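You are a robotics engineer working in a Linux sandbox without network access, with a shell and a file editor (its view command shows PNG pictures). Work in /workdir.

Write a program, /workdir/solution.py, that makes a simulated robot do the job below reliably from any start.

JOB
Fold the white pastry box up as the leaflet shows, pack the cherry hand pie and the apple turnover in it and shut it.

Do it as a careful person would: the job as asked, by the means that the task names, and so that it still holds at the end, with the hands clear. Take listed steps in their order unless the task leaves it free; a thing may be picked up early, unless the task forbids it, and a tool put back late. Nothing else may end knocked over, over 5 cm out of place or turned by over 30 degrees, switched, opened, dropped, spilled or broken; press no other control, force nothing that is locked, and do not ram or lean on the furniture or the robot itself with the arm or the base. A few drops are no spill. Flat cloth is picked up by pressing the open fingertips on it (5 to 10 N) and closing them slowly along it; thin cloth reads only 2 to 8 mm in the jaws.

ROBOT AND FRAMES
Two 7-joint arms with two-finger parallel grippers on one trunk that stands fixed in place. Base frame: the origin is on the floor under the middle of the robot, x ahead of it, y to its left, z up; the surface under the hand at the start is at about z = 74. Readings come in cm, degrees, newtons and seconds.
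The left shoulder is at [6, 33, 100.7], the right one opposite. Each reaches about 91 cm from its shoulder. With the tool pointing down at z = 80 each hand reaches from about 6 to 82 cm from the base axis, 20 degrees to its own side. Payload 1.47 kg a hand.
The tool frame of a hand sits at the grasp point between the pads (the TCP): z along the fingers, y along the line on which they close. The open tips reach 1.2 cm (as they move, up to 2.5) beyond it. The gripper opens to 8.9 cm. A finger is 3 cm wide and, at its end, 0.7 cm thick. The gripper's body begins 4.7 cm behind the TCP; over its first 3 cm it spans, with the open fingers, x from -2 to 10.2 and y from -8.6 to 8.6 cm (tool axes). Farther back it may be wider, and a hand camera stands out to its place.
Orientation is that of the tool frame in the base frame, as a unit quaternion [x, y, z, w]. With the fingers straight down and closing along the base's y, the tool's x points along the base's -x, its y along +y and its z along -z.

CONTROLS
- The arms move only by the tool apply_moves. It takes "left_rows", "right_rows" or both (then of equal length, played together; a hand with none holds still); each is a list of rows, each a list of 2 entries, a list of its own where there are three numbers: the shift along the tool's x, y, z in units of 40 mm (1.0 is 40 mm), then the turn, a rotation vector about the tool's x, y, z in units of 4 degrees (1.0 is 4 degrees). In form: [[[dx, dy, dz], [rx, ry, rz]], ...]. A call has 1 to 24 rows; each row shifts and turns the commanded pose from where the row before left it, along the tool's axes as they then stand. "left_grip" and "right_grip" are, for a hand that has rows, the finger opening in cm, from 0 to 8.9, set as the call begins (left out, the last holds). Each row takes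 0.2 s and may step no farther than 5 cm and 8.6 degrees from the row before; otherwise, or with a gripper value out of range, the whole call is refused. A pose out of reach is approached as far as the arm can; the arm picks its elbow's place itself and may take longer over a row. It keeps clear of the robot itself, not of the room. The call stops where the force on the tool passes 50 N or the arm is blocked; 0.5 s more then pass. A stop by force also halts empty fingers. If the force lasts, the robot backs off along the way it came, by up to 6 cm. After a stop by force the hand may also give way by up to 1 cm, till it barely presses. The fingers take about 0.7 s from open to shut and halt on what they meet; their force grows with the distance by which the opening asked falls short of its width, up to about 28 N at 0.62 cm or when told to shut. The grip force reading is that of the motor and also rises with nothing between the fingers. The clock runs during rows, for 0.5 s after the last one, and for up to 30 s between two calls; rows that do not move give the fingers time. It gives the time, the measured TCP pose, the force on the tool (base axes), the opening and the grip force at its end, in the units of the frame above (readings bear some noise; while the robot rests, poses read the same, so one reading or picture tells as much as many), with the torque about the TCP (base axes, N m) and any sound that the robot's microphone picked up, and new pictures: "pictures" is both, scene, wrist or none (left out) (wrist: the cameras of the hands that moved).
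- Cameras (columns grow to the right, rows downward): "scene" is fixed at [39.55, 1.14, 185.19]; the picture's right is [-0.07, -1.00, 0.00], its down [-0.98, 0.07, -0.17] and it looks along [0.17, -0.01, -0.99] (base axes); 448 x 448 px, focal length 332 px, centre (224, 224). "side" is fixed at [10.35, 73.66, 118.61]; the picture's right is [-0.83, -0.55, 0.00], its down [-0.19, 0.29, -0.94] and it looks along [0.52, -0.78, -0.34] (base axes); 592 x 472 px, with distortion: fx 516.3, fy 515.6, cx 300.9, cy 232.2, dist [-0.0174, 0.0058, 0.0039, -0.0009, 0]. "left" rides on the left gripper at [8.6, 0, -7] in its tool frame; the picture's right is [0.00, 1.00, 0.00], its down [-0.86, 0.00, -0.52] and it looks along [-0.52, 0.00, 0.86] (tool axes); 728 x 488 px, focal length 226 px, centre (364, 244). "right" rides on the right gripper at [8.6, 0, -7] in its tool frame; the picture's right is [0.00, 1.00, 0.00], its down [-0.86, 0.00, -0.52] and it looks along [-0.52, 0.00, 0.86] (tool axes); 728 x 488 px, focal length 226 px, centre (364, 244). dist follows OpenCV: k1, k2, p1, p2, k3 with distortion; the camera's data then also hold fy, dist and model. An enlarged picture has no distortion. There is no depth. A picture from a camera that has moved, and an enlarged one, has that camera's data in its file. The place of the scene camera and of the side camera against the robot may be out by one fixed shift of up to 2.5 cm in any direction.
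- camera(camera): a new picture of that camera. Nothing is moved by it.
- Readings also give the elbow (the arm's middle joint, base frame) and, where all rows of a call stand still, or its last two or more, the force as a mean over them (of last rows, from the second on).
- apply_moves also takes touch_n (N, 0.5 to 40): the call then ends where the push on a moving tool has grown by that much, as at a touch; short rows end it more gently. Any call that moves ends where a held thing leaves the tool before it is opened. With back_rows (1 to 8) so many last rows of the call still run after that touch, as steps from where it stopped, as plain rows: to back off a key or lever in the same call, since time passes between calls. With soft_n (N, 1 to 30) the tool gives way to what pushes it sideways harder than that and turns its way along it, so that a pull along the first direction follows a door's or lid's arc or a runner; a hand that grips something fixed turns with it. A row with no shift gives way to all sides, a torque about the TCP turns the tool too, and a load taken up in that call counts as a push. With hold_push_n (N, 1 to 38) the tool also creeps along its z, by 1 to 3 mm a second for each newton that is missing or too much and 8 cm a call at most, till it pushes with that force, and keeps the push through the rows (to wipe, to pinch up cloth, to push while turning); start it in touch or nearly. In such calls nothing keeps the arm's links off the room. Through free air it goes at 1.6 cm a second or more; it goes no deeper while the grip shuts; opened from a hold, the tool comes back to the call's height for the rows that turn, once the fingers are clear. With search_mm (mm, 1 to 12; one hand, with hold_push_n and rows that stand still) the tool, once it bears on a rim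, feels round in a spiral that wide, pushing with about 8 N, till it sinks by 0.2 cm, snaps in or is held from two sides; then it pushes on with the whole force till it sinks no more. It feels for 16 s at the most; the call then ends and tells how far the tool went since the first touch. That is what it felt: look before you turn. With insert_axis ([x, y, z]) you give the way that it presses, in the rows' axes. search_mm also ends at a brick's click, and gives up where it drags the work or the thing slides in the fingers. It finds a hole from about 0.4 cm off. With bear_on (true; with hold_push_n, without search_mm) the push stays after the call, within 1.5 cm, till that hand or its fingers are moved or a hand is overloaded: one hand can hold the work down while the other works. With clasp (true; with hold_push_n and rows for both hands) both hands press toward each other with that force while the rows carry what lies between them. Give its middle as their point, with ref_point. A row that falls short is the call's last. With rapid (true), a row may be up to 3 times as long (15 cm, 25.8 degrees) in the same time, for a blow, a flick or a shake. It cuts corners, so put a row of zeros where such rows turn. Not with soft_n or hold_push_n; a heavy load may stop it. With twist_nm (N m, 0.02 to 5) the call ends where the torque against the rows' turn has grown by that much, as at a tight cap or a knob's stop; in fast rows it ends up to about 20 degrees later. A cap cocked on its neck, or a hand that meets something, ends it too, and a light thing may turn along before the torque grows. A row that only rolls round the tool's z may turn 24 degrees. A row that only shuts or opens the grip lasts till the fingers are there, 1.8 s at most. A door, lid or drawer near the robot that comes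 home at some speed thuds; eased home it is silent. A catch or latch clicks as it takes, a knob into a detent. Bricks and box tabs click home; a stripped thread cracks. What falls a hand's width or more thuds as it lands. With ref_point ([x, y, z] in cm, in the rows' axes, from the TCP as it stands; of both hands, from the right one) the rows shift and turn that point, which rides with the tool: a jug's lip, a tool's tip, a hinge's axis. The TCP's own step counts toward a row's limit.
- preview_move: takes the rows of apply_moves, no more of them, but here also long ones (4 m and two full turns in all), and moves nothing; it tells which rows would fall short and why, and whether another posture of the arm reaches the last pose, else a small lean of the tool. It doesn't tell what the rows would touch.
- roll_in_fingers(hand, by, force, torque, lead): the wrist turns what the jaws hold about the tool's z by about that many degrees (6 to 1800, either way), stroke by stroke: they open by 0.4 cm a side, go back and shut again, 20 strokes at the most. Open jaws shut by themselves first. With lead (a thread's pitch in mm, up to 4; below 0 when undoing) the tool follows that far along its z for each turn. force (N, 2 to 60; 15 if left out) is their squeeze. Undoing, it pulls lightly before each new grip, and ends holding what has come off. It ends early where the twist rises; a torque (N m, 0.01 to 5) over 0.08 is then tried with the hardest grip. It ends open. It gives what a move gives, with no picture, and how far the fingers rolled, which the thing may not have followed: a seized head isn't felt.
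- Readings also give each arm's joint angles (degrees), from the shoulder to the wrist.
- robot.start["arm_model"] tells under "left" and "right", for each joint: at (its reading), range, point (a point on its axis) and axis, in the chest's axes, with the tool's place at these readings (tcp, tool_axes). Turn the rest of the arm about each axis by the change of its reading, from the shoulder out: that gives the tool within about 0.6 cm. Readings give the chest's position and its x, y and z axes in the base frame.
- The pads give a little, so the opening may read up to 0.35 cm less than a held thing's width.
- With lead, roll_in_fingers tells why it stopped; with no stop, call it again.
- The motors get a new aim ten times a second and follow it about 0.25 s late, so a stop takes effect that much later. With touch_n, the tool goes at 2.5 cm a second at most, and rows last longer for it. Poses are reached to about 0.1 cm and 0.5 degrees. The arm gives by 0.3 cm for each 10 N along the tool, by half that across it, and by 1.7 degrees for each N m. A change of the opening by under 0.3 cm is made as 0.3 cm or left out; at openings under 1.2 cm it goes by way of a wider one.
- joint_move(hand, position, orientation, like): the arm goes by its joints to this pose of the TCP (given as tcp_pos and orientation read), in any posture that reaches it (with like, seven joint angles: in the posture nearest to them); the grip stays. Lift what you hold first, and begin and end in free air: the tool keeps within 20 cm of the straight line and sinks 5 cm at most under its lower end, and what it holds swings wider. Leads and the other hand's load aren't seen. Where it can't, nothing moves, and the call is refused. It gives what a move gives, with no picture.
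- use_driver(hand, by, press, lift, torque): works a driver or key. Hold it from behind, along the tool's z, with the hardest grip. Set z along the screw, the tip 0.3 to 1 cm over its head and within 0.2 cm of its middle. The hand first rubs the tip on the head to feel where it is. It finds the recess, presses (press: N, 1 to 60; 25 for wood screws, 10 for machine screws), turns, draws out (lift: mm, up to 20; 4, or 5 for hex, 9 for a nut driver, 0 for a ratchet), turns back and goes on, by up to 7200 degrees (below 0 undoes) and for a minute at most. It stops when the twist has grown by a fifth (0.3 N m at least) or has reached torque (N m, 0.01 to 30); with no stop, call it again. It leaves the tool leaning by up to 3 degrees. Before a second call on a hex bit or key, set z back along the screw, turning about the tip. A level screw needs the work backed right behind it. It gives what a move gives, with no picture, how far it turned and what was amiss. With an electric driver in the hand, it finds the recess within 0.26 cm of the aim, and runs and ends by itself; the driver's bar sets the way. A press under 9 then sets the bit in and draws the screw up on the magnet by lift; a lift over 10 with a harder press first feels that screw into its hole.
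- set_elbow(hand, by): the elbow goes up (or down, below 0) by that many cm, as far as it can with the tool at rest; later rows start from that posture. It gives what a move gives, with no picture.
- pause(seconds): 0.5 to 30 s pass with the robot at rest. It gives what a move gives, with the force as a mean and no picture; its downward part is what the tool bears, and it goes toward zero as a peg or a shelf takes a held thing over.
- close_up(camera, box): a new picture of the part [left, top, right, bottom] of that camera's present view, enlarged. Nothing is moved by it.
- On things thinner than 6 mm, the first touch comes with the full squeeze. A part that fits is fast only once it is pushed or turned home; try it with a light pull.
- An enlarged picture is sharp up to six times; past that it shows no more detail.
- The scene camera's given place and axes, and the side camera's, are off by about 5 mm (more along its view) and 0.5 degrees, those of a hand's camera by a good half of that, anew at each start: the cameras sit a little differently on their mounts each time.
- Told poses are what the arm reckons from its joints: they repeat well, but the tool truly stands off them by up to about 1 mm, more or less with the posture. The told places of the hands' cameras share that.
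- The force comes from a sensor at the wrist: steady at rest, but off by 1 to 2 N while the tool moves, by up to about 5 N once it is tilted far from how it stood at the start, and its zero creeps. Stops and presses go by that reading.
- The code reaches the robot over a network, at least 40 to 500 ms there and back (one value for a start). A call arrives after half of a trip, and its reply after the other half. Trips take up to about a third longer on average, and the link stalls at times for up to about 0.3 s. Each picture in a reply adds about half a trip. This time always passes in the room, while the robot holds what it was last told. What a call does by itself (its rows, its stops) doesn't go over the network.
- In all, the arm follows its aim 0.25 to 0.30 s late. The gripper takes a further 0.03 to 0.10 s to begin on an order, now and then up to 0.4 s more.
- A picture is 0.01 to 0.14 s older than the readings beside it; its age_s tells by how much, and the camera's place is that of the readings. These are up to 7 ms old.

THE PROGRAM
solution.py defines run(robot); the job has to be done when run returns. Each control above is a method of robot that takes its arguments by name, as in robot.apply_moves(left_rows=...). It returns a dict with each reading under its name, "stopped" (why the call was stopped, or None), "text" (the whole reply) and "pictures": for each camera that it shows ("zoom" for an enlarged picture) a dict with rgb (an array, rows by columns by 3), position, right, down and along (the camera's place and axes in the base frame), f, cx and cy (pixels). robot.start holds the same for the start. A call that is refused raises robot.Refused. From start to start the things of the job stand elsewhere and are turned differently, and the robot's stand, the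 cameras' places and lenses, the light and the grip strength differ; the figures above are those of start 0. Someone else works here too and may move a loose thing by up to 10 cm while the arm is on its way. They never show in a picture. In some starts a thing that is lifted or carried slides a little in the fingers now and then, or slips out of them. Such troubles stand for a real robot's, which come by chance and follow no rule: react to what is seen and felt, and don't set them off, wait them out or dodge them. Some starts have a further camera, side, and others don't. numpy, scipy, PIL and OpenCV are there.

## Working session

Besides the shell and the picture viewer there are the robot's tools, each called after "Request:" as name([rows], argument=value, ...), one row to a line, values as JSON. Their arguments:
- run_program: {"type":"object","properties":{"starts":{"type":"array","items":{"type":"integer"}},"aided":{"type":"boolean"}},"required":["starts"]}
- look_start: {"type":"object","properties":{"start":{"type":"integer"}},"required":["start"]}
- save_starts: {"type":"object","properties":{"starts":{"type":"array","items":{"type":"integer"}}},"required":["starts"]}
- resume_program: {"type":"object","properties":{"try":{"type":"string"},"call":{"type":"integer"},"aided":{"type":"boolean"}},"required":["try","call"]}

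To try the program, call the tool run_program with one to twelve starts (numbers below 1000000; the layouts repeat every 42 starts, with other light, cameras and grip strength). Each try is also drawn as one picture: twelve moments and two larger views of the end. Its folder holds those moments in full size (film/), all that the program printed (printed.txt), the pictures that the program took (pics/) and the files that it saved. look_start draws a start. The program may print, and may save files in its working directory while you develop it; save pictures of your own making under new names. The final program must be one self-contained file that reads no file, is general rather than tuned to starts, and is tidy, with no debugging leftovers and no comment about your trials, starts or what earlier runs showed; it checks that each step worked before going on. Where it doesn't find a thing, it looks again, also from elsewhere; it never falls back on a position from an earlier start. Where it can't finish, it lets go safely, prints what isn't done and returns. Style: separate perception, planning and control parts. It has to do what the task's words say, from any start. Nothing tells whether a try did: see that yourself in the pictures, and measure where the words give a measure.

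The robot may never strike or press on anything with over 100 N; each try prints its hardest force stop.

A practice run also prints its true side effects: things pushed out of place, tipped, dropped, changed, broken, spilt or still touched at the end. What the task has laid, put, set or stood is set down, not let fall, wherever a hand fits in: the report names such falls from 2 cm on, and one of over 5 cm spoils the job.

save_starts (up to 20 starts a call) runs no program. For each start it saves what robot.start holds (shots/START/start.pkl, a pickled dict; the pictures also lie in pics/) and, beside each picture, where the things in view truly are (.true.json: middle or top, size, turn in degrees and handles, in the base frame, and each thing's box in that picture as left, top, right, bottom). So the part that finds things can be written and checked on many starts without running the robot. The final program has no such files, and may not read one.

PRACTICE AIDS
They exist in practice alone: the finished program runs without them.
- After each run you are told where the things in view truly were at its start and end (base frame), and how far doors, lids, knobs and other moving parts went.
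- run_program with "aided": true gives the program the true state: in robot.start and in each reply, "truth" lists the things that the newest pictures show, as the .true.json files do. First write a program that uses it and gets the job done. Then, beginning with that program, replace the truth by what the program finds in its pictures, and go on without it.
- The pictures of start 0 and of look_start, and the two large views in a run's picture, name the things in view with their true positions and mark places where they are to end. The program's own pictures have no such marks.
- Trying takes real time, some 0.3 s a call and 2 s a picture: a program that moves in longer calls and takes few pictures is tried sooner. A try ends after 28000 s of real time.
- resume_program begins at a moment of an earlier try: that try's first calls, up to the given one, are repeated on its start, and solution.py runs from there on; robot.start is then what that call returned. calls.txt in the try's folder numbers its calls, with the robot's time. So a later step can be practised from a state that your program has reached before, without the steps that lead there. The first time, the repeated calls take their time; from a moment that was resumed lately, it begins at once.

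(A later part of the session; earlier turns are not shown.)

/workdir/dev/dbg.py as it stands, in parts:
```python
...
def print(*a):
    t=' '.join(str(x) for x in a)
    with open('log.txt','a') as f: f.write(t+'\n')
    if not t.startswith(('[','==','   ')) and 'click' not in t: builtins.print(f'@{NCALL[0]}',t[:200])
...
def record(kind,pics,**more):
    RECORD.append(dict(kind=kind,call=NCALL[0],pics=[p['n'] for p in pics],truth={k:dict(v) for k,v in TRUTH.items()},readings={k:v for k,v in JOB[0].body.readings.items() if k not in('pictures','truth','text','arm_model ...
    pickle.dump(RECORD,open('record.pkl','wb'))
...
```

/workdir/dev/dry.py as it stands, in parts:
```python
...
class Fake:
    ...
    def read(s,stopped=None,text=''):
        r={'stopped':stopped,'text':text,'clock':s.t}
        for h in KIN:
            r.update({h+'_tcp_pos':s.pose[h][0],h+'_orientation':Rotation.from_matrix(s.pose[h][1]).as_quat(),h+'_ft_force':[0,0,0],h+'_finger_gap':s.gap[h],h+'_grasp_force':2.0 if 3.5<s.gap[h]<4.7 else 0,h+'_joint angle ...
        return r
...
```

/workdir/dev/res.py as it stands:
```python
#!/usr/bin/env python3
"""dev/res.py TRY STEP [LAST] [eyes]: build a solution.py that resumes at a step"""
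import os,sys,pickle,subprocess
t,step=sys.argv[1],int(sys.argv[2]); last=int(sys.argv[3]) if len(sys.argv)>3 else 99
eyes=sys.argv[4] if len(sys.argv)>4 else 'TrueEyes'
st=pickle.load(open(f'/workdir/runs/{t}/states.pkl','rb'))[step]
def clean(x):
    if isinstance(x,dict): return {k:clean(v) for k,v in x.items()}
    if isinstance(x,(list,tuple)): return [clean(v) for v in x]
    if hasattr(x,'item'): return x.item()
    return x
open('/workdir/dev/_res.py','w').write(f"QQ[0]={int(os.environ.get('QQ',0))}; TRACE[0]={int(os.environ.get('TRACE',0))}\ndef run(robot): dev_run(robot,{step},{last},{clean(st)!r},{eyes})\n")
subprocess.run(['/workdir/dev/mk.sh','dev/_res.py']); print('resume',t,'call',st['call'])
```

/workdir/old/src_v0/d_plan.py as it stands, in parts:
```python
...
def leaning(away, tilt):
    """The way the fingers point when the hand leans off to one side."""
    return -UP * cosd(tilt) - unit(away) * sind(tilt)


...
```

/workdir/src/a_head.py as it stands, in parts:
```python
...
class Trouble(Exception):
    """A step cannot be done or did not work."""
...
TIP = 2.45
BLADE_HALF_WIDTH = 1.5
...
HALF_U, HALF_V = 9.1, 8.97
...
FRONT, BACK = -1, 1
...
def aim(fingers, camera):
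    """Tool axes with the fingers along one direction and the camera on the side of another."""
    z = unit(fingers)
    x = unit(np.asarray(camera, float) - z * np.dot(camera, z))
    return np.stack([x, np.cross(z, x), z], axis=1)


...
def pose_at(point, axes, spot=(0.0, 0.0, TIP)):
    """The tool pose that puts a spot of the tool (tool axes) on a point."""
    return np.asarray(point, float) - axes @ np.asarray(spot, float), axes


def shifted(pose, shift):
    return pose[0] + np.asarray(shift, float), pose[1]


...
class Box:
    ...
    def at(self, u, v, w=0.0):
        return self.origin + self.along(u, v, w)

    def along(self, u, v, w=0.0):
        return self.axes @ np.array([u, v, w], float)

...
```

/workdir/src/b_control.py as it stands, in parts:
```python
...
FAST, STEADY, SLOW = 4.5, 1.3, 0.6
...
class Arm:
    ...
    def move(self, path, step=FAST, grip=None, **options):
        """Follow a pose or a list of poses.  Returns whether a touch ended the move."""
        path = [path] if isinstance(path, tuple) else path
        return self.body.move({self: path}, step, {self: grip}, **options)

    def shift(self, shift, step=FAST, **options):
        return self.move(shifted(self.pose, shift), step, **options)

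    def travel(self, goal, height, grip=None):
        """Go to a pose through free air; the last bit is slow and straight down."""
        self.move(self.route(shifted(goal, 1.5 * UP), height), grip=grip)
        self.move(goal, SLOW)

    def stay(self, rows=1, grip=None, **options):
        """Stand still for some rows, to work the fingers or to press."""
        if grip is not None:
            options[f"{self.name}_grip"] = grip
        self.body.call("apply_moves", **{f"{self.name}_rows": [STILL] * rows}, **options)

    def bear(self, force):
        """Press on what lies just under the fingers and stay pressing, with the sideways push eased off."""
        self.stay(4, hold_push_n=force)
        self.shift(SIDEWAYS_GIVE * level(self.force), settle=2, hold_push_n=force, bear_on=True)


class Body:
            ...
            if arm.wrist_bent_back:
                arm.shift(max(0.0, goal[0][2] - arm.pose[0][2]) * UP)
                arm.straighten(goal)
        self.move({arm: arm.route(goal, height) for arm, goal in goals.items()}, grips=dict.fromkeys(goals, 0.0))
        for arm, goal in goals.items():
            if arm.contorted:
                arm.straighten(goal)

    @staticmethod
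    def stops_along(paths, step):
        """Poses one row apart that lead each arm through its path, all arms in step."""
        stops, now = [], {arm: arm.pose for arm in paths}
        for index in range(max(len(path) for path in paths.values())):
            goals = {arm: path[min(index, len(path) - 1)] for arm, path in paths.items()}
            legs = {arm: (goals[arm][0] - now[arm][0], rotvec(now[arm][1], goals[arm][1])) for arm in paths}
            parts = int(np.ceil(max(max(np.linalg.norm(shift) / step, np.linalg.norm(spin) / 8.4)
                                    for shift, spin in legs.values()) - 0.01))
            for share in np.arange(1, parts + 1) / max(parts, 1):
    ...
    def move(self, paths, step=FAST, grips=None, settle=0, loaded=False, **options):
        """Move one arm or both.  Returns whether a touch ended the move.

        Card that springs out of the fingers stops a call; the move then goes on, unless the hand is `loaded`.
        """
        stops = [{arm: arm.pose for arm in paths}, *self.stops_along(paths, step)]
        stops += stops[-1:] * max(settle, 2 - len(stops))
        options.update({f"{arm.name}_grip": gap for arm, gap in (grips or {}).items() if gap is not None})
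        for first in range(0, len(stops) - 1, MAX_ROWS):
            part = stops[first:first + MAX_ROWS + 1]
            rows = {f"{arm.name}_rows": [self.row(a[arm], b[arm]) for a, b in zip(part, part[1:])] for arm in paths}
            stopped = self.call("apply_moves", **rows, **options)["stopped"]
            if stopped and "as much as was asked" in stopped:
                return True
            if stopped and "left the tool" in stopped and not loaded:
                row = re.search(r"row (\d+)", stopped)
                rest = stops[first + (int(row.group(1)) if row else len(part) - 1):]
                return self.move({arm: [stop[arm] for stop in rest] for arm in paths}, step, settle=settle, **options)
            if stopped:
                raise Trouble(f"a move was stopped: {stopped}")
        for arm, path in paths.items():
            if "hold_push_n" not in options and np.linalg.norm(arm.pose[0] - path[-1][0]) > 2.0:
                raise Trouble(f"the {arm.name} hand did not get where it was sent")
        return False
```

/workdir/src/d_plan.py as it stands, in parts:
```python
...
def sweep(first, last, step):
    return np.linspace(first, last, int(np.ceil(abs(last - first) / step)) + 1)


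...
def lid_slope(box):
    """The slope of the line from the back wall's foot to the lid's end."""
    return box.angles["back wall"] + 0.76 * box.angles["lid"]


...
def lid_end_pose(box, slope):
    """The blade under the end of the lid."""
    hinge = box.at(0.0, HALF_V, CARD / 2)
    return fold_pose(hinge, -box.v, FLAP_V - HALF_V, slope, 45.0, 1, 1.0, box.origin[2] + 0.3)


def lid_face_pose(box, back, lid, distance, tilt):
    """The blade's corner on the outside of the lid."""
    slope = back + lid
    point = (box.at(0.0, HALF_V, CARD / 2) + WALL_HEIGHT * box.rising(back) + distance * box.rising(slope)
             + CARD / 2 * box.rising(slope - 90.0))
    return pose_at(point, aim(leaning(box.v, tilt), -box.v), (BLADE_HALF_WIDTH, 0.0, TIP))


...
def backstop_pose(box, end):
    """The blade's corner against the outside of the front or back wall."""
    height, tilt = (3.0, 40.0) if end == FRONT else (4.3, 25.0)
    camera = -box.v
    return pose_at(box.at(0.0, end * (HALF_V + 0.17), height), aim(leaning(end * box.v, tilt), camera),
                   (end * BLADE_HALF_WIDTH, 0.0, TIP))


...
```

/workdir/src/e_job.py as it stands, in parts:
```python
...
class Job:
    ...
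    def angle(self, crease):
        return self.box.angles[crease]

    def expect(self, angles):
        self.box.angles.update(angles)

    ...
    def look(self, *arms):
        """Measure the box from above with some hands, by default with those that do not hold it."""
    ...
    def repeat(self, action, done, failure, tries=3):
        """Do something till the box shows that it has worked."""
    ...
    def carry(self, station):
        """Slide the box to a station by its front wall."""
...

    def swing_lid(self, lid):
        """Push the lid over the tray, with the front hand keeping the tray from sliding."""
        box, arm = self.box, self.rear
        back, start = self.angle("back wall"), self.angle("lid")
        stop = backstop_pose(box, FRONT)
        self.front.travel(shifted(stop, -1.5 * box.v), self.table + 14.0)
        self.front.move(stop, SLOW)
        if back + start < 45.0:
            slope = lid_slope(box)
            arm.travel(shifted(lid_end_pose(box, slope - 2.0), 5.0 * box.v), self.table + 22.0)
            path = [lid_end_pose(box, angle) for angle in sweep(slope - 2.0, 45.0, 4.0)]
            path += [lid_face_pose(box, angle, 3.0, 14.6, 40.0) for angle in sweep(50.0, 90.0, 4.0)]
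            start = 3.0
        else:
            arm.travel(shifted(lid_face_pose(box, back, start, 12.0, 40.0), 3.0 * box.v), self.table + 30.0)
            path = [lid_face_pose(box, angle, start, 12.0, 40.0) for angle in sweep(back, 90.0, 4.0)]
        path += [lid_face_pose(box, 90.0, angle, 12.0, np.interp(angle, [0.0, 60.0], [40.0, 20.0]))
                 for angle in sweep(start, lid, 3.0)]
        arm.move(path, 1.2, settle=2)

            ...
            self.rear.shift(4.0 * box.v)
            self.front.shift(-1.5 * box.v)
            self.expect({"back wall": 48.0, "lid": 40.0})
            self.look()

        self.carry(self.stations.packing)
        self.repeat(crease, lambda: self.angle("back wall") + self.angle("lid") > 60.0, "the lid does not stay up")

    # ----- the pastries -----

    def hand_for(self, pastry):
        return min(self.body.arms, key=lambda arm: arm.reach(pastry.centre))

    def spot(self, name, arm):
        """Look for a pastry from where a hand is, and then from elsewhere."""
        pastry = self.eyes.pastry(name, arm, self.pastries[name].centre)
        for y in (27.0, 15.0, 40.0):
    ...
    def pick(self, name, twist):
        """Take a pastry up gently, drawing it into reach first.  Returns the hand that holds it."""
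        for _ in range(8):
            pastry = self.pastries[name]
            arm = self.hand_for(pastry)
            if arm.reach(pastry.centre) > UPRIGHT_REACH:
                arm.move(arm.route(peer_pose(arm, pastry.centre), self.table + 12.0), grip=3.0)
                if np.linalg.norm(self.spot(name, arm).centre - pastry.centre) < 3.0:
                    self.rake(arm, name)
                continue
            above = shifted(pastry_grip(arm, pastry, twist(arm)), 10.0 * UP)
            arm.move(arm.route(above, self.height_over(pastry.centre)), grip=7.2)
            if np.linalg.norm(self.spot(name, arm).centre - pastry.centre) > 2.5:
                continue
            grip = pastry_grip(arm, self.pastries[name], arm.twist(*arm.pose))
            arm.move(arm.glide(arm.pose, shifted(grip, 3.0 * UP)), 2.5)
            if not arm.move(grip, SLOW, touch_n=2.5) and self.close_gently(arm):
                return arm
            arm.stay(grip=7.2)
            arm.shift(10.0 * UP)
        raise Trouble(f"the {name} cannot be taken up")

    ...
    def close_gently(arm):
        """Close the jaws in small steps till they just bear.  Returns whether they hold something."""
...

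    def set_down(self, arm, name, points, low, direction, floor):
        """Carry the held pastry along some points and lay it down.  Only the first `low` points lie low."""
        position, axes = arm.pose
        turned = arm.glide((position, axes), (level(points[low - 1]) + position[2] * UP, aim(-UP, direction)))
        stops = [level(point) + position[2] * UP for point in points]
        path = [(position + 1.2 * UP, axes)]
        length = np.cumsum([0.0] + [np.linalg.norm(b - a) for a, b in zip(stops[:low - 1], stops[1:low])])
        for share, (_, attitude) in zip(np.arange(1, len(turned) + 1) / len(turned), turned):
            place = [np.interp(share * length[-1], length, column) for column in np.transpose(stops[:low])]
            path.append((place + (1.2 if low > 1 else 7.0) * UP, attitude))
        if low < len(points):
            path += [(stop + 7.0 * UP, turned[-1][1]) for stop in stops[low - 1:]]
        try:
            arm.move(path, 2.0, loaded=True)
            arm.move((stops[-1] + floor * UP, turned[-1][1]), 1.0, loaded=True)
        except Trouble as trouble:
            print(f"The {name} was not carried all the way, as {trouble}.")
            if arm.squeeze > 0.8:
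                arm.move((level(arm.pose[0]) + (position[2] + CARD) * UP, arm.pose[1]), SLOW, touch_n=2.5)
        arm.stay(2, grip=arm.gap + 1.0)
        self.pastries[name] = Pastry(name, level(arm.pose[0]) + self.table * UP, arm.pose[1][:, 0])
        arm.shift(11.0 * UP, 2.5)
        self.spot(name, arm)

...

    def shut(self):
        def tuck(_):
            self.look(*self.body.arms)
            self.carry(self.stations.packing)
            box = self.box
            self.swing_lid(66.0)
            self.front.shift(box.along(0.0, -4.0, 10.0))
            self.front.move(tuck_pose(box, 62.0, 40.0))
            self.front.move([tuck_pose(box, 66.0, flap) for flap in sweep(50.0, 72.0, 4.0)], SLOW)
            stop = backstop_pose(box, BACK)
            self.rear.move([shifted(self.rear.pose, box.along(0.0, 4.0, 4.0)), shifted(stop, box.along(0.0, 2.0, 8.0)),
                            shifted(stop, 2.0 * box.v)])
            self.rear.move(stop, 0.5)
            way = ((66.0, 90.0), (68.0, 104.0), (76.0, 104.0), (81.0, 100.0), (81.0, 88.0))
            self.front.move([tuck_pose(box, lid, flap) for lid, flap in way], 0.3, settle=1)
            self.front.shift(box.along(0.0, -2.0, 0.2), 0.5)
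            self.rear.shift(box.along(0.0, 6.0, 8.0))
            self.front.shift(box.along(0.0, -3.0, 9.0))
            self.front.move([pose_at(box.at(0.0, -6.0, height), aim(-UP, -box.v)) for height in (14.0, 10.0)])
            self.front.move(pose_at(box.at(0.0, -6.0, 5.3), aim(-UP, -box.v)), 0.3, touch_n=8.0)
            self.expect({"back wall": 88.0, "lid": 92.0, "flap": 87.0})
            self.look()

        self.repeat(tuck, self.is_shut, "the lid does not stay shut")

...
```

```bash
cd /workdir; python3 - <<'E'
s=open('src/b_control.py').read()
s=s.replace('''    def bear(self, force):''','''    def close_gently(self, start, steps):
        """Close the jaws in small steps till they bear lightly.  Returns whether they hold something."""
        touched = False
        for gap in start - 0.3 * np.arange(1, steps + 1):
            self.stay(2, grip=float(gap))
            if self.squeeze > 2.2 or touched and self.squeeze > 0.9:
                return True
            touched = self.squeeze > 0.9
        return touched

    def bear(self, force):''')
s=s.replace('''        Card that springs out of the fingers stops a call; the move then goes on, unless the hand is `loaded`.
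''','''        A call stops when the fingers lose touch with what they held.  The move then
        goes on, but with a `loaded` hand only if its load is still there.
''')
s=s.replace('''            if stopped and "left the tool" in stopped and not loaded:
''','''            if stopped and "left the tool" in stopped:
                if loaded and not all(arm.squeeze > 1.5 or arm.close_gently(arm.gap, 1) for arm in paths):
                    raise Trouble("it slipped out of the fingers")
''')
s=s.replace('''for arm in paths}, step, settle=settle, **options)''','''for arm in paths}, step,
                                 settle=settle, loaded=loaded, **options)''')
open('src/b_control.py','w').write(s)

s=open('src/e_job.py').read()
a=s.index('    @staticmethod\n    def close_gently'); b=s.index('    def set_down')
s=s[:a]+s[b:]
s=s.replace("and self.close_gently(arm):","and arm.close_gently(6.1, 9):")
a=s.index('    def swing_lid'); b=s.index('    # ----- the pastries')
s=s[:a]+'''    def steady_tray(self):
        """Set the front hand against the front wall, so that the tray does not slide when the lid is pushed."""
        stop = backstop_pose(self.box, FRONT)
        self.front.travel(shifted(stop, -1.5 * self.box.v), self.table + 14.0)
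        self.front.move(stop, SLOW)

    def stand_lid(self):
        def crease(attempt):
            """Push the lid over the tray and let it come back."""
            box, arm, slope = self.box, self.rear, min(lid_slope(self.box), 42.0) - 2.0
            self.steady_tray()
            arm.travel(shifted(lid_end_pose(box, slope), 5.0 * box.v), self.table + max(22.0, 0.6 * lid_slope(box)))
            over = [(back, 3.0, 14.6, 40.0) for back in sweep(50.0, 90.0, 4.0)]
            over += [(90.0, lid, 12.0, np.interp(lid, [0.0, 60.0], [40.0, 20.0])) for lid in sweep(3.0, 70.0, 3.0)]
            arm.move([lid_end_pose(box, angle) for angle in sweep(slope, 45.0, 4.0)]
                     + [lid_face_pose(box, *place) for place in over], 1.2, settle=2)
            arm.stay(5 + 9 * attempt)
            arm.move([lid_face_pose(box, *place) for place in np.linspace(over[-1], (40.0, 30.0, 12.0, 40.0), 10)], 1.5)
            arm.shift(4.0 * box.v)
            self.front.shift(-1.5 * box.v)
            self.expect({"back wall": 46.0, "lid": 37.0})
            self.look()

        self.carry(self.stations.packing)
        self.repeat(crease, lambda: self.angle("back wall") + self.angle("lid") > 62.0, "the lid does not stay up")

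'''+s[b:]
a=s.index('    def shut(self)'); b=s.index('            self.front.shift(box.along(0.0, -4.0, 10.0))')
s=s[:a]+'''    def lower_lid(self):
        """Push the back wall upright first, so that the wings pass the ears, and then the lid over the tray."""
        box, back, lid = self.box, self.angle("back wall"), self.angle("lid")
        tilt = max(22.0, 102.0 - back - lid)
        way = [*np.linspace((back, lid, 2.0, tilt), (90.0, max(lid, 48.0), 2.0, 22.0), 10),
               (90.0, max(lid, 60.0), 3.5, 20.0), (90.0, 66.0, 6.0, 20.0), (90.0, 66.0, 12.0, 20.0)]
        path = [lid_face_pose(box, *place, camera=-1) for place in way]
        self.steady_tray()
        self.rear.travel(shifted(path[0], 3.5 * box.v), self.table + 33.0)
        if self.rear.move(path, 0.8, settle=2, touch_n=25.0):
            raise Trouble("the wings catch on the tray")

    def shut(self):
        def tuck(_):
            self.look(*self.body.arms)
            self.stand_lid()
            box = self.box
            self.lower_lid()
'''+s[b:]
open('src/e_job.py','w').write(s)

s=open('src/d_plan.py').read()
s=s.replace('''def lid_face_pose(box, back, lid, distance, tilt):
    """The blade's corner on the outside of the lid."""''','''def lid_face_pose(box, back, lid, distance, tilt, camera=1):
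    """The blade's corner on the outside of the lid; `camera` is +1 if the camera leads and -1 if it trails."""''')
s=s.replace('''    return pose_at(point, aim(leaning(box.v, tilt), -box.v), (BLADE_HALF_WIDTH, 0.0, TIP))''','''    return pose_at(point, aim(leaning(box.v, tilt), -camera * box.v), (camera * BLADE_HALF_WIDTH, 0.0, TIP))''')
s=s.replace('''    height, tilt = (3.0, 40.0) if end == FRONT else (4.3, 25.0)
    camera = -box.v
    return pose_at(box.at(0.0, end * (HALF_V + 0.17), height), aim(leaning(end * box.v, tilt), camera),
                   (end * BLADE_HALF_WIDTH, 0.0, TIP))''','''    height, tilt = (3.0, 40.0) if end == FRONT else (4.3, 22.0)
    return pose_at(box.at(0.0, end * (HALF_V + 0.17), height), aim(leaning(end * box.v, tilt), end * box.v),
                   (-BLADE_HALF_WIDTH, 0.0, TIP))''')
open('src/d_plan.py','w').write(s)
E
QQ=1 TRACE=2 dev/res.py 041_start9 9
```

```text
resume 041_start9 call 319
```

Request:
resume_program(try="041_start9", call=319, aided=true)

```text
start 9: the program ran to its end; ended at 843 s after 64 calls; force stops 0; side effects: none; picture: runs/048_start9/film.png
truly, at the start (base frame, cm): white pastry box middle [62.1, 12.3, 74.1], turned 6.0 degrees; cherry hand pie middle [81.1, 45.8, 75.0], turned -148.0 degrees; white pastry box inside top [62.1, 12.4, 74.2], turned 6.0 degrees; apple turnover middle [56.6, -17.5, 75.0], turned -88.0 degrees; white pastry box left front ear middle [51.6, -0.5, 74.1], turned to -0.0 degrees (shut 90.0, open 0.0); white pastry box left side middle [50.4, 11.1, 74.1], turned to 0.0 degrees (shut 90.0, open 0.0); white pastry box wall top middle [63.6, -2.2, 74.1], turned to -0.0 degrees (shut 90.0, open 0.0); white pastry box inner wall middle [63.9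, -5.1, 74.1], turned to -0.0 degrees (shut 90.0, open 0.0); white pastry box front wall middle [63.3, 0.7, 74.1], turned to -0.0 degrees (shut 90.0, open 0.0); white pastry box left back ear middle [49.2, 22.6, 74.1], turned to 0.0 degrees (shut 90.0, open 0.0); white pastry box right front ear middle [75.0, 1.9, 74.1], turned to -0.0 degrees (shut 90.0, open 0.0); white pastry box back wall middle [60.9, 23.9, 74.1], turned to -0.0 degrees (shut 90.0, open 0.0); white pastry box right side middle [73.9, 13.5, 74.1], turned to 0.0 degrees (shut 90.0, open 0.0)
truly, at the end (base frame, cm): white pastry box middle [52.0, 2.3, 74.1], turned 5.0 degrees; cherry hand pie middle [55.6, 1.7, 75.2], turned 95.0 degrees; white pastry box inside top [52.0, 2.4, 74.2], turned 5.0 degrees; apple turnover middle [48.4, 1.1, 75.2], turned -85.0 degrees; white pastry box wall top middle [52.8, -6.4, 79.5], turned to 85.8 degrees (shut 90.0, open 0.0); white pastry box lid flap middle [52.7, -5.8, 77.0], turned to 87.2 degrees (shut 90.0, open 0.0); white pastry box front wall middle [52.8, -6.6, 76.8], turned to 89.5 degrees (shut 90.0, open 0.0); white pastry box inner wall middle [52.8, -6.1, 76.9], turned to 93.4 degrees (shut 90.0, open 0.0); white pastry box right front ear middle [59.0, -5.8, 76.8], turned to 89.6 degrees (shut 90.0, open 0.0); white pastry box lid middle [52.0, 2.9, 79.4], turned to 92.7 degrees (shut 90.0, open 0.0); white pastry box back wall middle [51.2, 11.3, 76.8], turned to 87.8 degrees (shut 90.0, open 0.0); white pastry box left back ear middle [45.0, 10.5, 76.8], turned to 89.6 degrees (shut 90.0, open 0.0); white pastry box right back ear middle [57.4, 11.6, 76.8], turned to 89.6 degrees (shut 90.0, open 0.0); white pastry box left lid wing middle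 [43.4, 1.7, 77.3], turned to 94.1 degrees (shut 90.0, open 0.0); white pastry box left side middle [42.9, 1.5, 76.8], turned to 89.3 degrees (shut 90.0, open 0.0); white pastry box right lid wing middle [60.5, 3.3, 77.3], turned to 96.5 degrees (shut 90.0, open 0.0)
truly, parts that move: white pastry box left front ear turns from 90 (shut) to 0 (open) degrees: -0 at the start, -0 to -0 on the way, -0 at the end; white pastry box left side turns from 90 (shut) to 0 (open) degrees: 0 at the start, 0 to 89.3 on the way, 89.3 at the end; white pastry box wall top turns from 90 (shut) to 0 (open) degrees: -0 at the start, -0 to 85.9 on the way, 85.8 at the end; white pastry box inner wall turns from 90 (shut) to 0 (open) degrees: -0 at the start, -0 to 93.4 on the way, 93.4 at the end; white pastry box front wall turns from 90 (shut) to 0 (open) degrees: -0 at the start, -0 to 89.5 on the way, 89.5 at the end; white pastry box left back ear turns from 90 (shut) to 0 (open) degrees: 0 at the start, 0 to 91.1 on the way, 89.6 at the end; white pastry box right front ear turns from 90 (shut) to 0 (open) degrees: -0 at the start, -0 to 89.6 on the way, 89.6 at the end; white pastry box back wall turns from 90 (shut) to 0 (open) degrees: -0 at the start, -0 to 90.5 on the way, 87.8 at the end
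@383 DONE
```

```bash
cd /workdir; d=$(ls -d runs/*_start9 | tail -1); cat $d/log.txt | cut -c1-200 | grep -E "gap 4\.|slip|carried" | sed 's/q \[[^]]*\]//g'; sed -n '/== 11/,$p' $d/log.txt | cut -c1-200 | head -18
```

```text
   335 R tip [22.8 38.3  0.1] f [0.6 0.2 0.7] gap 4.88/0.3 n=2  | (52.0,2.5,95)  
   336 R tip [22.9 38.3  0.1] f [0.8 0.3 1. ] gap 4.65/1.0 n=2  | (52.0,2.5,95)  
   337 R tip [22.9 38.3  0.2] f [0.7 0.2 1.4] gap 4.39/3.1 n=2  | (52.0,2.5,95)  
   338 R tip [17.3  8.   7.1] f [ 0.7  0.3 -0.1] gap 4.37/2.8 n=24  | (52.0,2.5,95)  
   339 R tip [ 3.8 -0.9  7.1] f [0.6 0.4 0.2] gap 4.37/3.5 n=11  | (52.0,2.5,95)  
   340 R tip [ 3.6 -0.9  0.5] f [-0.4  0.2  2.3] gap 4.37/4.0 n=7  | (52.0,2.5,95)  
   352 F tip [ 12.5 -35.5   0.1] f [-0.6 -0.1  0.4] gap 4.92/0.1 n=2  | (52.0,2.5,95)  
   353 F tip [ 12.5 -35.5   0.2] f [-0.8 -0.   2.3] gap 4.67/3.0 n=2  | (52.0,2.5,95)  
   354 F tip [-2.7 -2.6  7.1] f [-0.4 -0.1 -0.7] gap 4.65/2.4 n=24  | (52.0,2.5,95)  
   355 F tip [-3.7 -1.   7.1] f [-0.6 -0.6 -0.4] gap 4.65/2.4 n=1  | (52.0,2.5,95)  
   356 F tip [-3.7 -0.8  0.4] f [-0.2 -0.2 -0.6] gap 4.65/2.5 n=7  | (52.0,2.5,95)  
== 11 shutting the box @359
   360 R tip [-1.7 20.  30.6] f [0.5 0.5 0.4] gap 0.00/16.4 n=18 q [-35 -11  44 108   8  80  12] F tip [ -1.5 -14.1  30.5] f [-0.4  0.2 -0.1] gap 0.00/20.8 n=18 q [ 39   5 -16  94   2  81  18] | (52.0
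[362] 784s (52.0,2.5,95) NS=89 FS=89 NFE=90 FFE=90 NBE=91 FBE=91 FW=90 WT=86 IW=93 BW=44 LID=34 FL=58 NW=94 FWG=97
   363 F tip [  0.  -11.8   3.6] f [0.3 0.4 0.2] gap 0.00/21.0 n=14 q [ 29  27 -18 119  66  53  48] | (52.0,2.5,95)  
   364 F tip [  0.1 -11.8   2. ] f [0.3 0.1 0.1] gap 0.00/20.2 n=3 q [ 29  29 -18 118  68  53  46] | (52.0,2.5,95)  
   365 F tip [ -0.1 -10.3   2.1] f [0.1 0.3 0.1] gap 0.00/20.5 n=3 q [ 30  29 -17 118  68  52  47] | (52.0,2.5,95)  
   366 R tip [ 0.  18.2  6.6] f [0.9 0.5 0.4] gap 0.00/16.7 n=18 q [-42  13  49 135  24  34  81] | (52.0,2.5,95)  
   367 R tip [ 0.1 18.2  5.2] f [0.8 0.5 0.7] gap 0.00/17.2 n=3 q [-41  16  48 135  23  32  81] | (52.0,2.5,95)  
   368 R tip [-0.1  2.9  8.4] f [0.5 0.7 0.4] gap 0.00/22.4 n=24 q [-16  20  43 124   8  32 113] | (52.0,2.4,95) BW=90 LID=65 
   369 R tip [-0.  -0.5  9.9] f [0.6 0.2 0.8] gap 0.00/17.8 n=7 q [-10  21  41 120   5  34 118] | (52.0,2.4,95)  
   370 F tip [ -0.2 -14.3  12.1] f [-0.2  0.1  0. ] gap 0.00/20.9 n=3 q [ 28  16 -21 119  56  60  57] | (52.0,2.4,95)  
   371 F tip [ 0.1 -9.4 12.7] f [ 0.2 -0.5  0. ] gap 0.00/20.9 n=3 q [ 41  14 -21 116  33  50  85] | (52.0,2.4,95)  
   372 F tip [ 0.  -9.5 10.6] f [-0.3 -0.5  0.7] gap 0.00/21.8 n=9 q [ 44  17 -24 116  36  48  82] | (52.0,2.4,95) BW=86 LID=71 
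   373 R tip [-0.1 12.5  3.8] f [0.8 0.4 0.6] gap 0.00/16.1 n=7 q [-26  19  42 133  19  27  91] | (52.0,2.4,95)  
   374 R tip [ 0.1 10.6  3.7] f [0.7 1.5 0.6] gap 0.00/22.3 n=5 q [-22  20  40 132  17  25  95] | (52.0,2.4,95) FL=64 
   375 F tip [-0.  -9.9  5.9] f [ 0.   0.  -0.3] gap 0.00/20.4 n=22 q [ 42  22 -21 118  40  43  78] | (52.0,2.3,95) LID=83 FL=93 
   376 F tip [ -0.  -11.8   6.1] f [0. 0. 0.] gap 0.00/21.0 n=5 q [ 41  20 -22 119  40  44  76] | (52.0,2.3,95)  
   377 R tip [ 0.  16.6 11.7] f [1.3 0.6 0.2] gap 0.00/16.7 n=3 q [-33   4  43 132  28  43  84] | (52.0,2.3,95)  
```

```bash
cd /workdir; ls runs/041_start7/pics | head -8; ls runs/041_start7/pics | wc -l; python3 - <<'E'
import pickle,glob,re,numpy as np
from PIL import Image
R=pickle.load(open('runs/041_start7/record.pkl','rb'))
files=sorted(glob.glob('runs/041_start7/pics/*.png'))
print(len(files),len(R)); print([ (r['kind'],r['call'],r['pics']) for r in R])
print([f.split('/')[-1] for f in files[:20]])
import json; print(json.load(open(files[10].replace('.png','.json'))))
E
```

```text
000_left.json
000_left.png
000_right.json
000_right.png
000_scene.json
000_scene.png
000_side.json
000_side.png
134
67 47
[('survey', 5, [1, 2, 3]), ('view', 14, [4]), ('view', 15, [5]), ('view', 17, [6]), ('view', 18, [7]), ('view', 20, [8]), ('view', 21, [9]), ('measure', 24, [10, 11]), ('measure', 31, [12, 13]), ('measure', 34, [14, 15]), ('measure', 41, [16, 17]), ('measure', 47, [18]), ('measure', 56, [19, 20]), ('measure', 62, [21]), ('measure', 69, [22]), ('measure', 76, [23]), ('measure', 83, [24]), ('measure', 90, [25]), ('measure', 97, [26]), ('measure', 104, [27]), ('measure', 111, [28]), ('measure', 118, [29]), ('measure', 125, [30]), ('measure', 137, [31, 32]), ('measure', 143, [33]), ('measure', 149,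 [34]), ('measure', 158, [35]), ('measure', 168, [36]), ('measure', 194, [37, 38]), ('measure', 200, [39]), ('measure', 206, [40]), ('measure', 212, [41]), ('measure', 215, [42, 43]), ('measure', 225, [44, 45]), ('measure', 231, [46]), ('measure', 239, [47]), ('measure', 248, [48]), ('measure', 257, [49]), ('measure', 277, [50, 51]), ('measure', 287, [52, 53]), ('measure', 302, [54, 55]), ('pastry', 305, [56]), ('pastry', 320, [57]), ('pastry', 323, [58]), ('pastry', 336, [59]), ('measure', 339, [60, 61]), ('measure', 360, [62, 63])]
['000_left.png', '000_right.png', '000_scene.png', '000_side.png', '004_left.png', '005_right.png', '006_scene.png', '019_left.png', '020_right.png', '023_left.png', '024_right.png', '026_left.png', '027_right.png', '030_left.png', '031_right.png', '039_left.png', '040_right.png', '042_left.png', '043_right.png', '051_left.png']
{'position': [58.63, -14.8, 95.11], 'right': [-0.6788, -0.7342, 0.0022], 'down': [-0.6288, 0.5829, 0.5147], 'along': [-0.3792, 0.348, -0.8574], 'f': 226.2, 'cx': 364.0, 'cy': 244.0, 'age_s': 0.117}
```

```bash
cd /workdir; cat > dev/data.py <<'E'
import pickle,glob,json,numpy as np
from PIL import Image
def load_run(run):
    R=pickle.load(open(f'/workdir/runs/{run}/record.pkl','rb'))
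    files=[f for f in sorted(glob.glob(f'/workdir/runs/{run}/pics/*.png')) if not f.split('/')[-1].startswith('000_')]
    for r in R: r['files']=[files[n-1] for n in r['pics']]
    return R
def pic(f):
    c=json.load(open(f.replace('.png','.json'))); c['rgb']=np.array(Image.open(f).convert('RGB')); c['name']=f.split('_')[-1][:-4]; return c
def sheet(ims,cols,path):
    h=max(i.shape[0] for i in ims); w=max(i.shape[1] for i in ims); rows=-(-len(ims)//cols)
    S=np.zeros((rows*h,cols*w,3),np.uint8)
    for k,i in enumerate(ims): S[k//cols*h:k//cols*h+i.shape[0],k%cols*w:k%cols*w+i.shape[1]]=i
    Image.fromarray(S).save(path)
E
python3 - <<'E'
import sys; sys.path.insert(0,'dev')
from data import *
import cv2
R=load_run('041_start7'); ims=[]
for r in R:
    if r['call'] in (47,69,83,118,143,158,194,225,248,277,302,360):
        c=pic(r['files'][0]); im=np.ascontiguousarray(c['rgb'][:330,80:648]); cv2.putText(im,f"{r['call']} {c['name']}",(5,20),0,0.6,(255,0,0),2); ims.append(im)
sheet(ims,3,'pics/stages7.png')
E
```

```text
(no output)
```

View /workdir/pics/stages7.png

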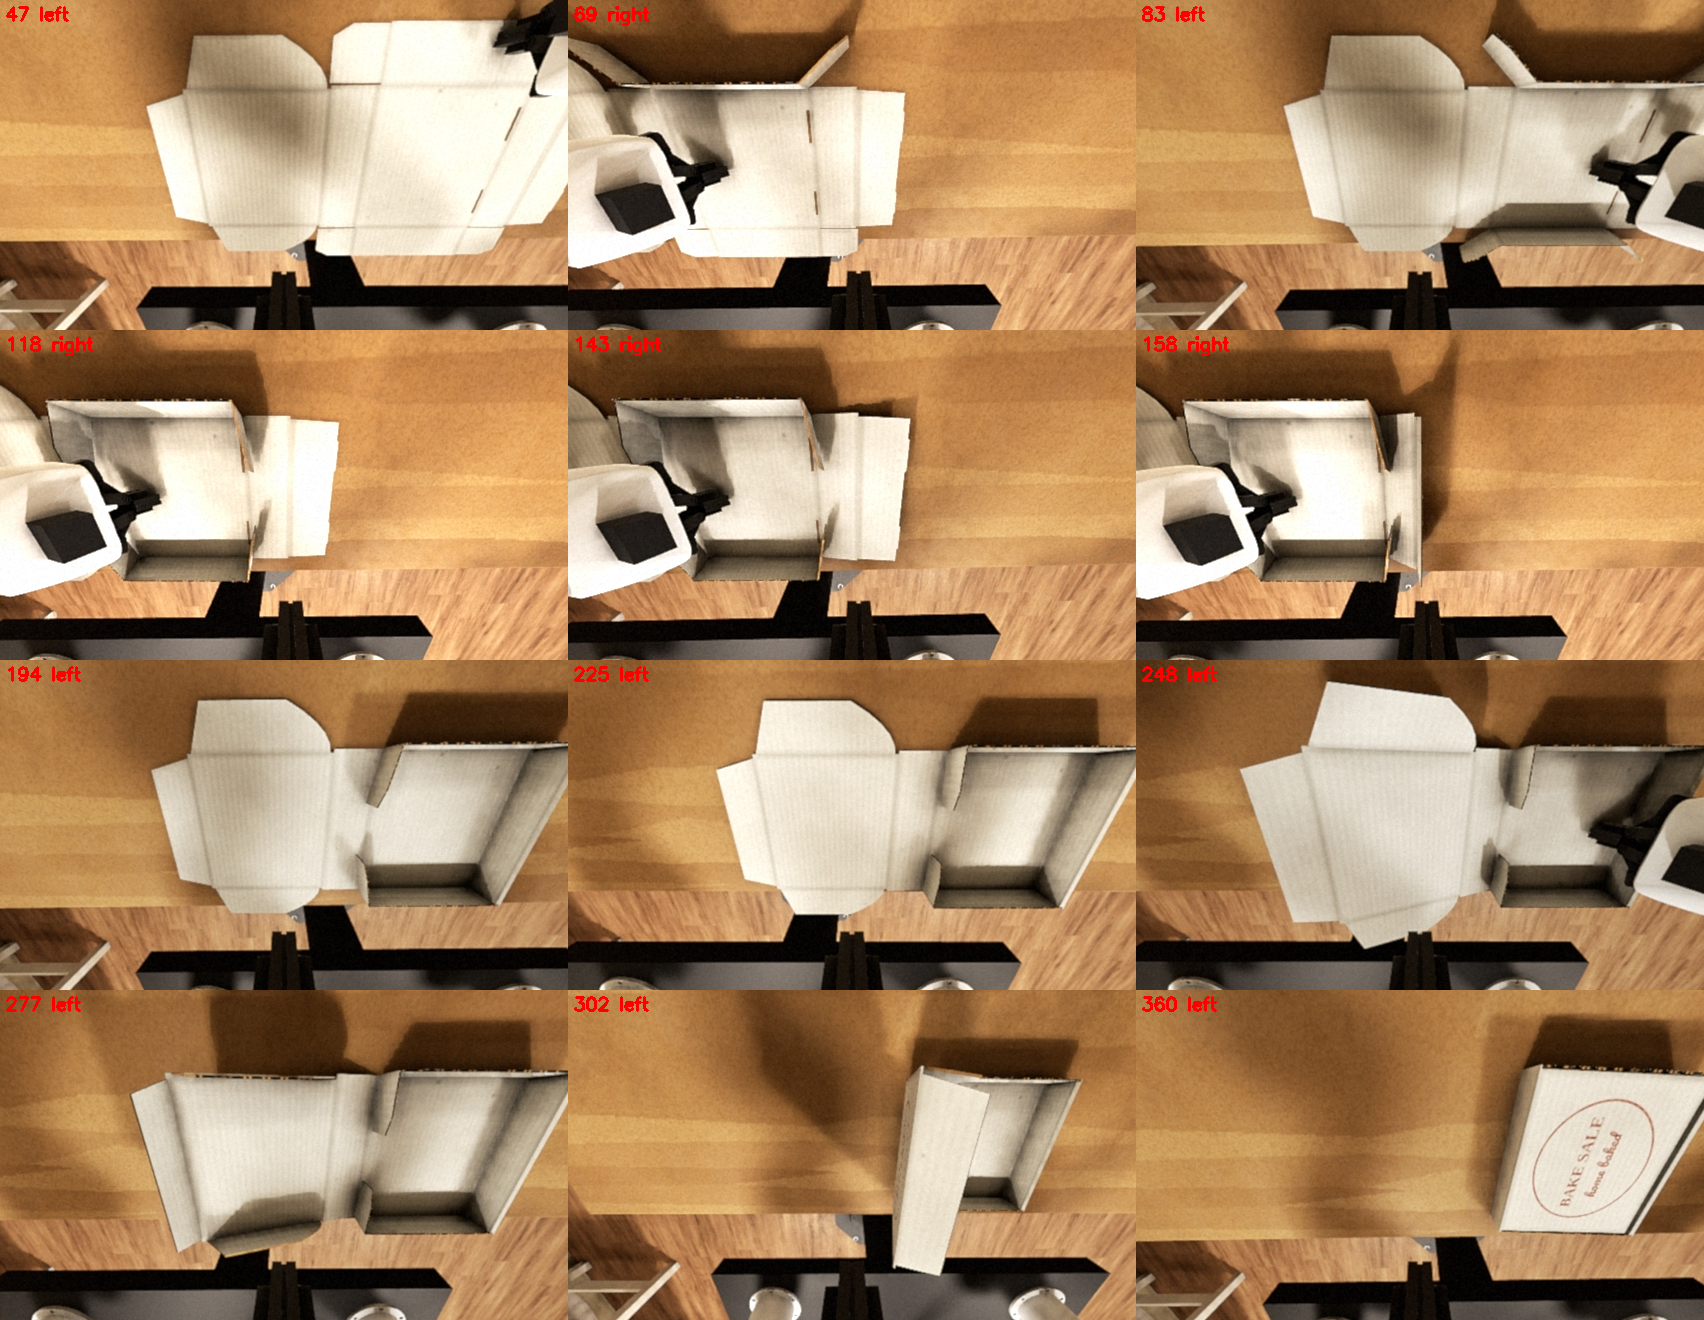

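```bash
cd /workdir; python3 - <<'E'
import sys; sys.path.insert(0,'dev')
from data import *
import cv2
ims=[]
for s in range(20):
    c=pic(glob.glob(f'shots/{s}/pics/*scene.png')[0]); im=np.ascontiguousarray(c['rgb'][20:330,20:430]); cv2.putText(im,f"{s}",(5,20),0,0.6,(255,0,0),2); ims.append(im)
sheet(ims,4,'pics/scenes20.png')
names={}
for s in range(20):
    for f in glob.glob(f'shots/{s}/pics/*.true.json'):
        for t in json.load(open(f))['things']:
            if 'box ' not in t['name']: names.setdefault(t['name'],{})[s]=(t['centre'],t.get('size'))
for n,v in names.items():
    P=np.array([x[0] for x in v.values()]); print(n,len(v),P.min(0),P.max(0),set(tuple(x[1]) for x in v.values() if x[1]))
E
```

```text
white pastry box 20 [ 40.2 -17.5  74.1] [65.2 12.3 74.1] {(18.2, 17.9, 0.2)}
cherry hand pie 20 [49.1 20.2 75. ] [88.2 52.5 75. ] {(9.3, 4.9, 2.0)}
apple turnover 20 [ 47.1 -50.1  75. ] [ 86.2 -17.5  75. ] {(9.5, 5.1, 2.0)}
leaflet 4 [ 80.  -11.1  87.3] [92.3 23.7 87.3] {(42.0, 19.3, 26.5)}
```

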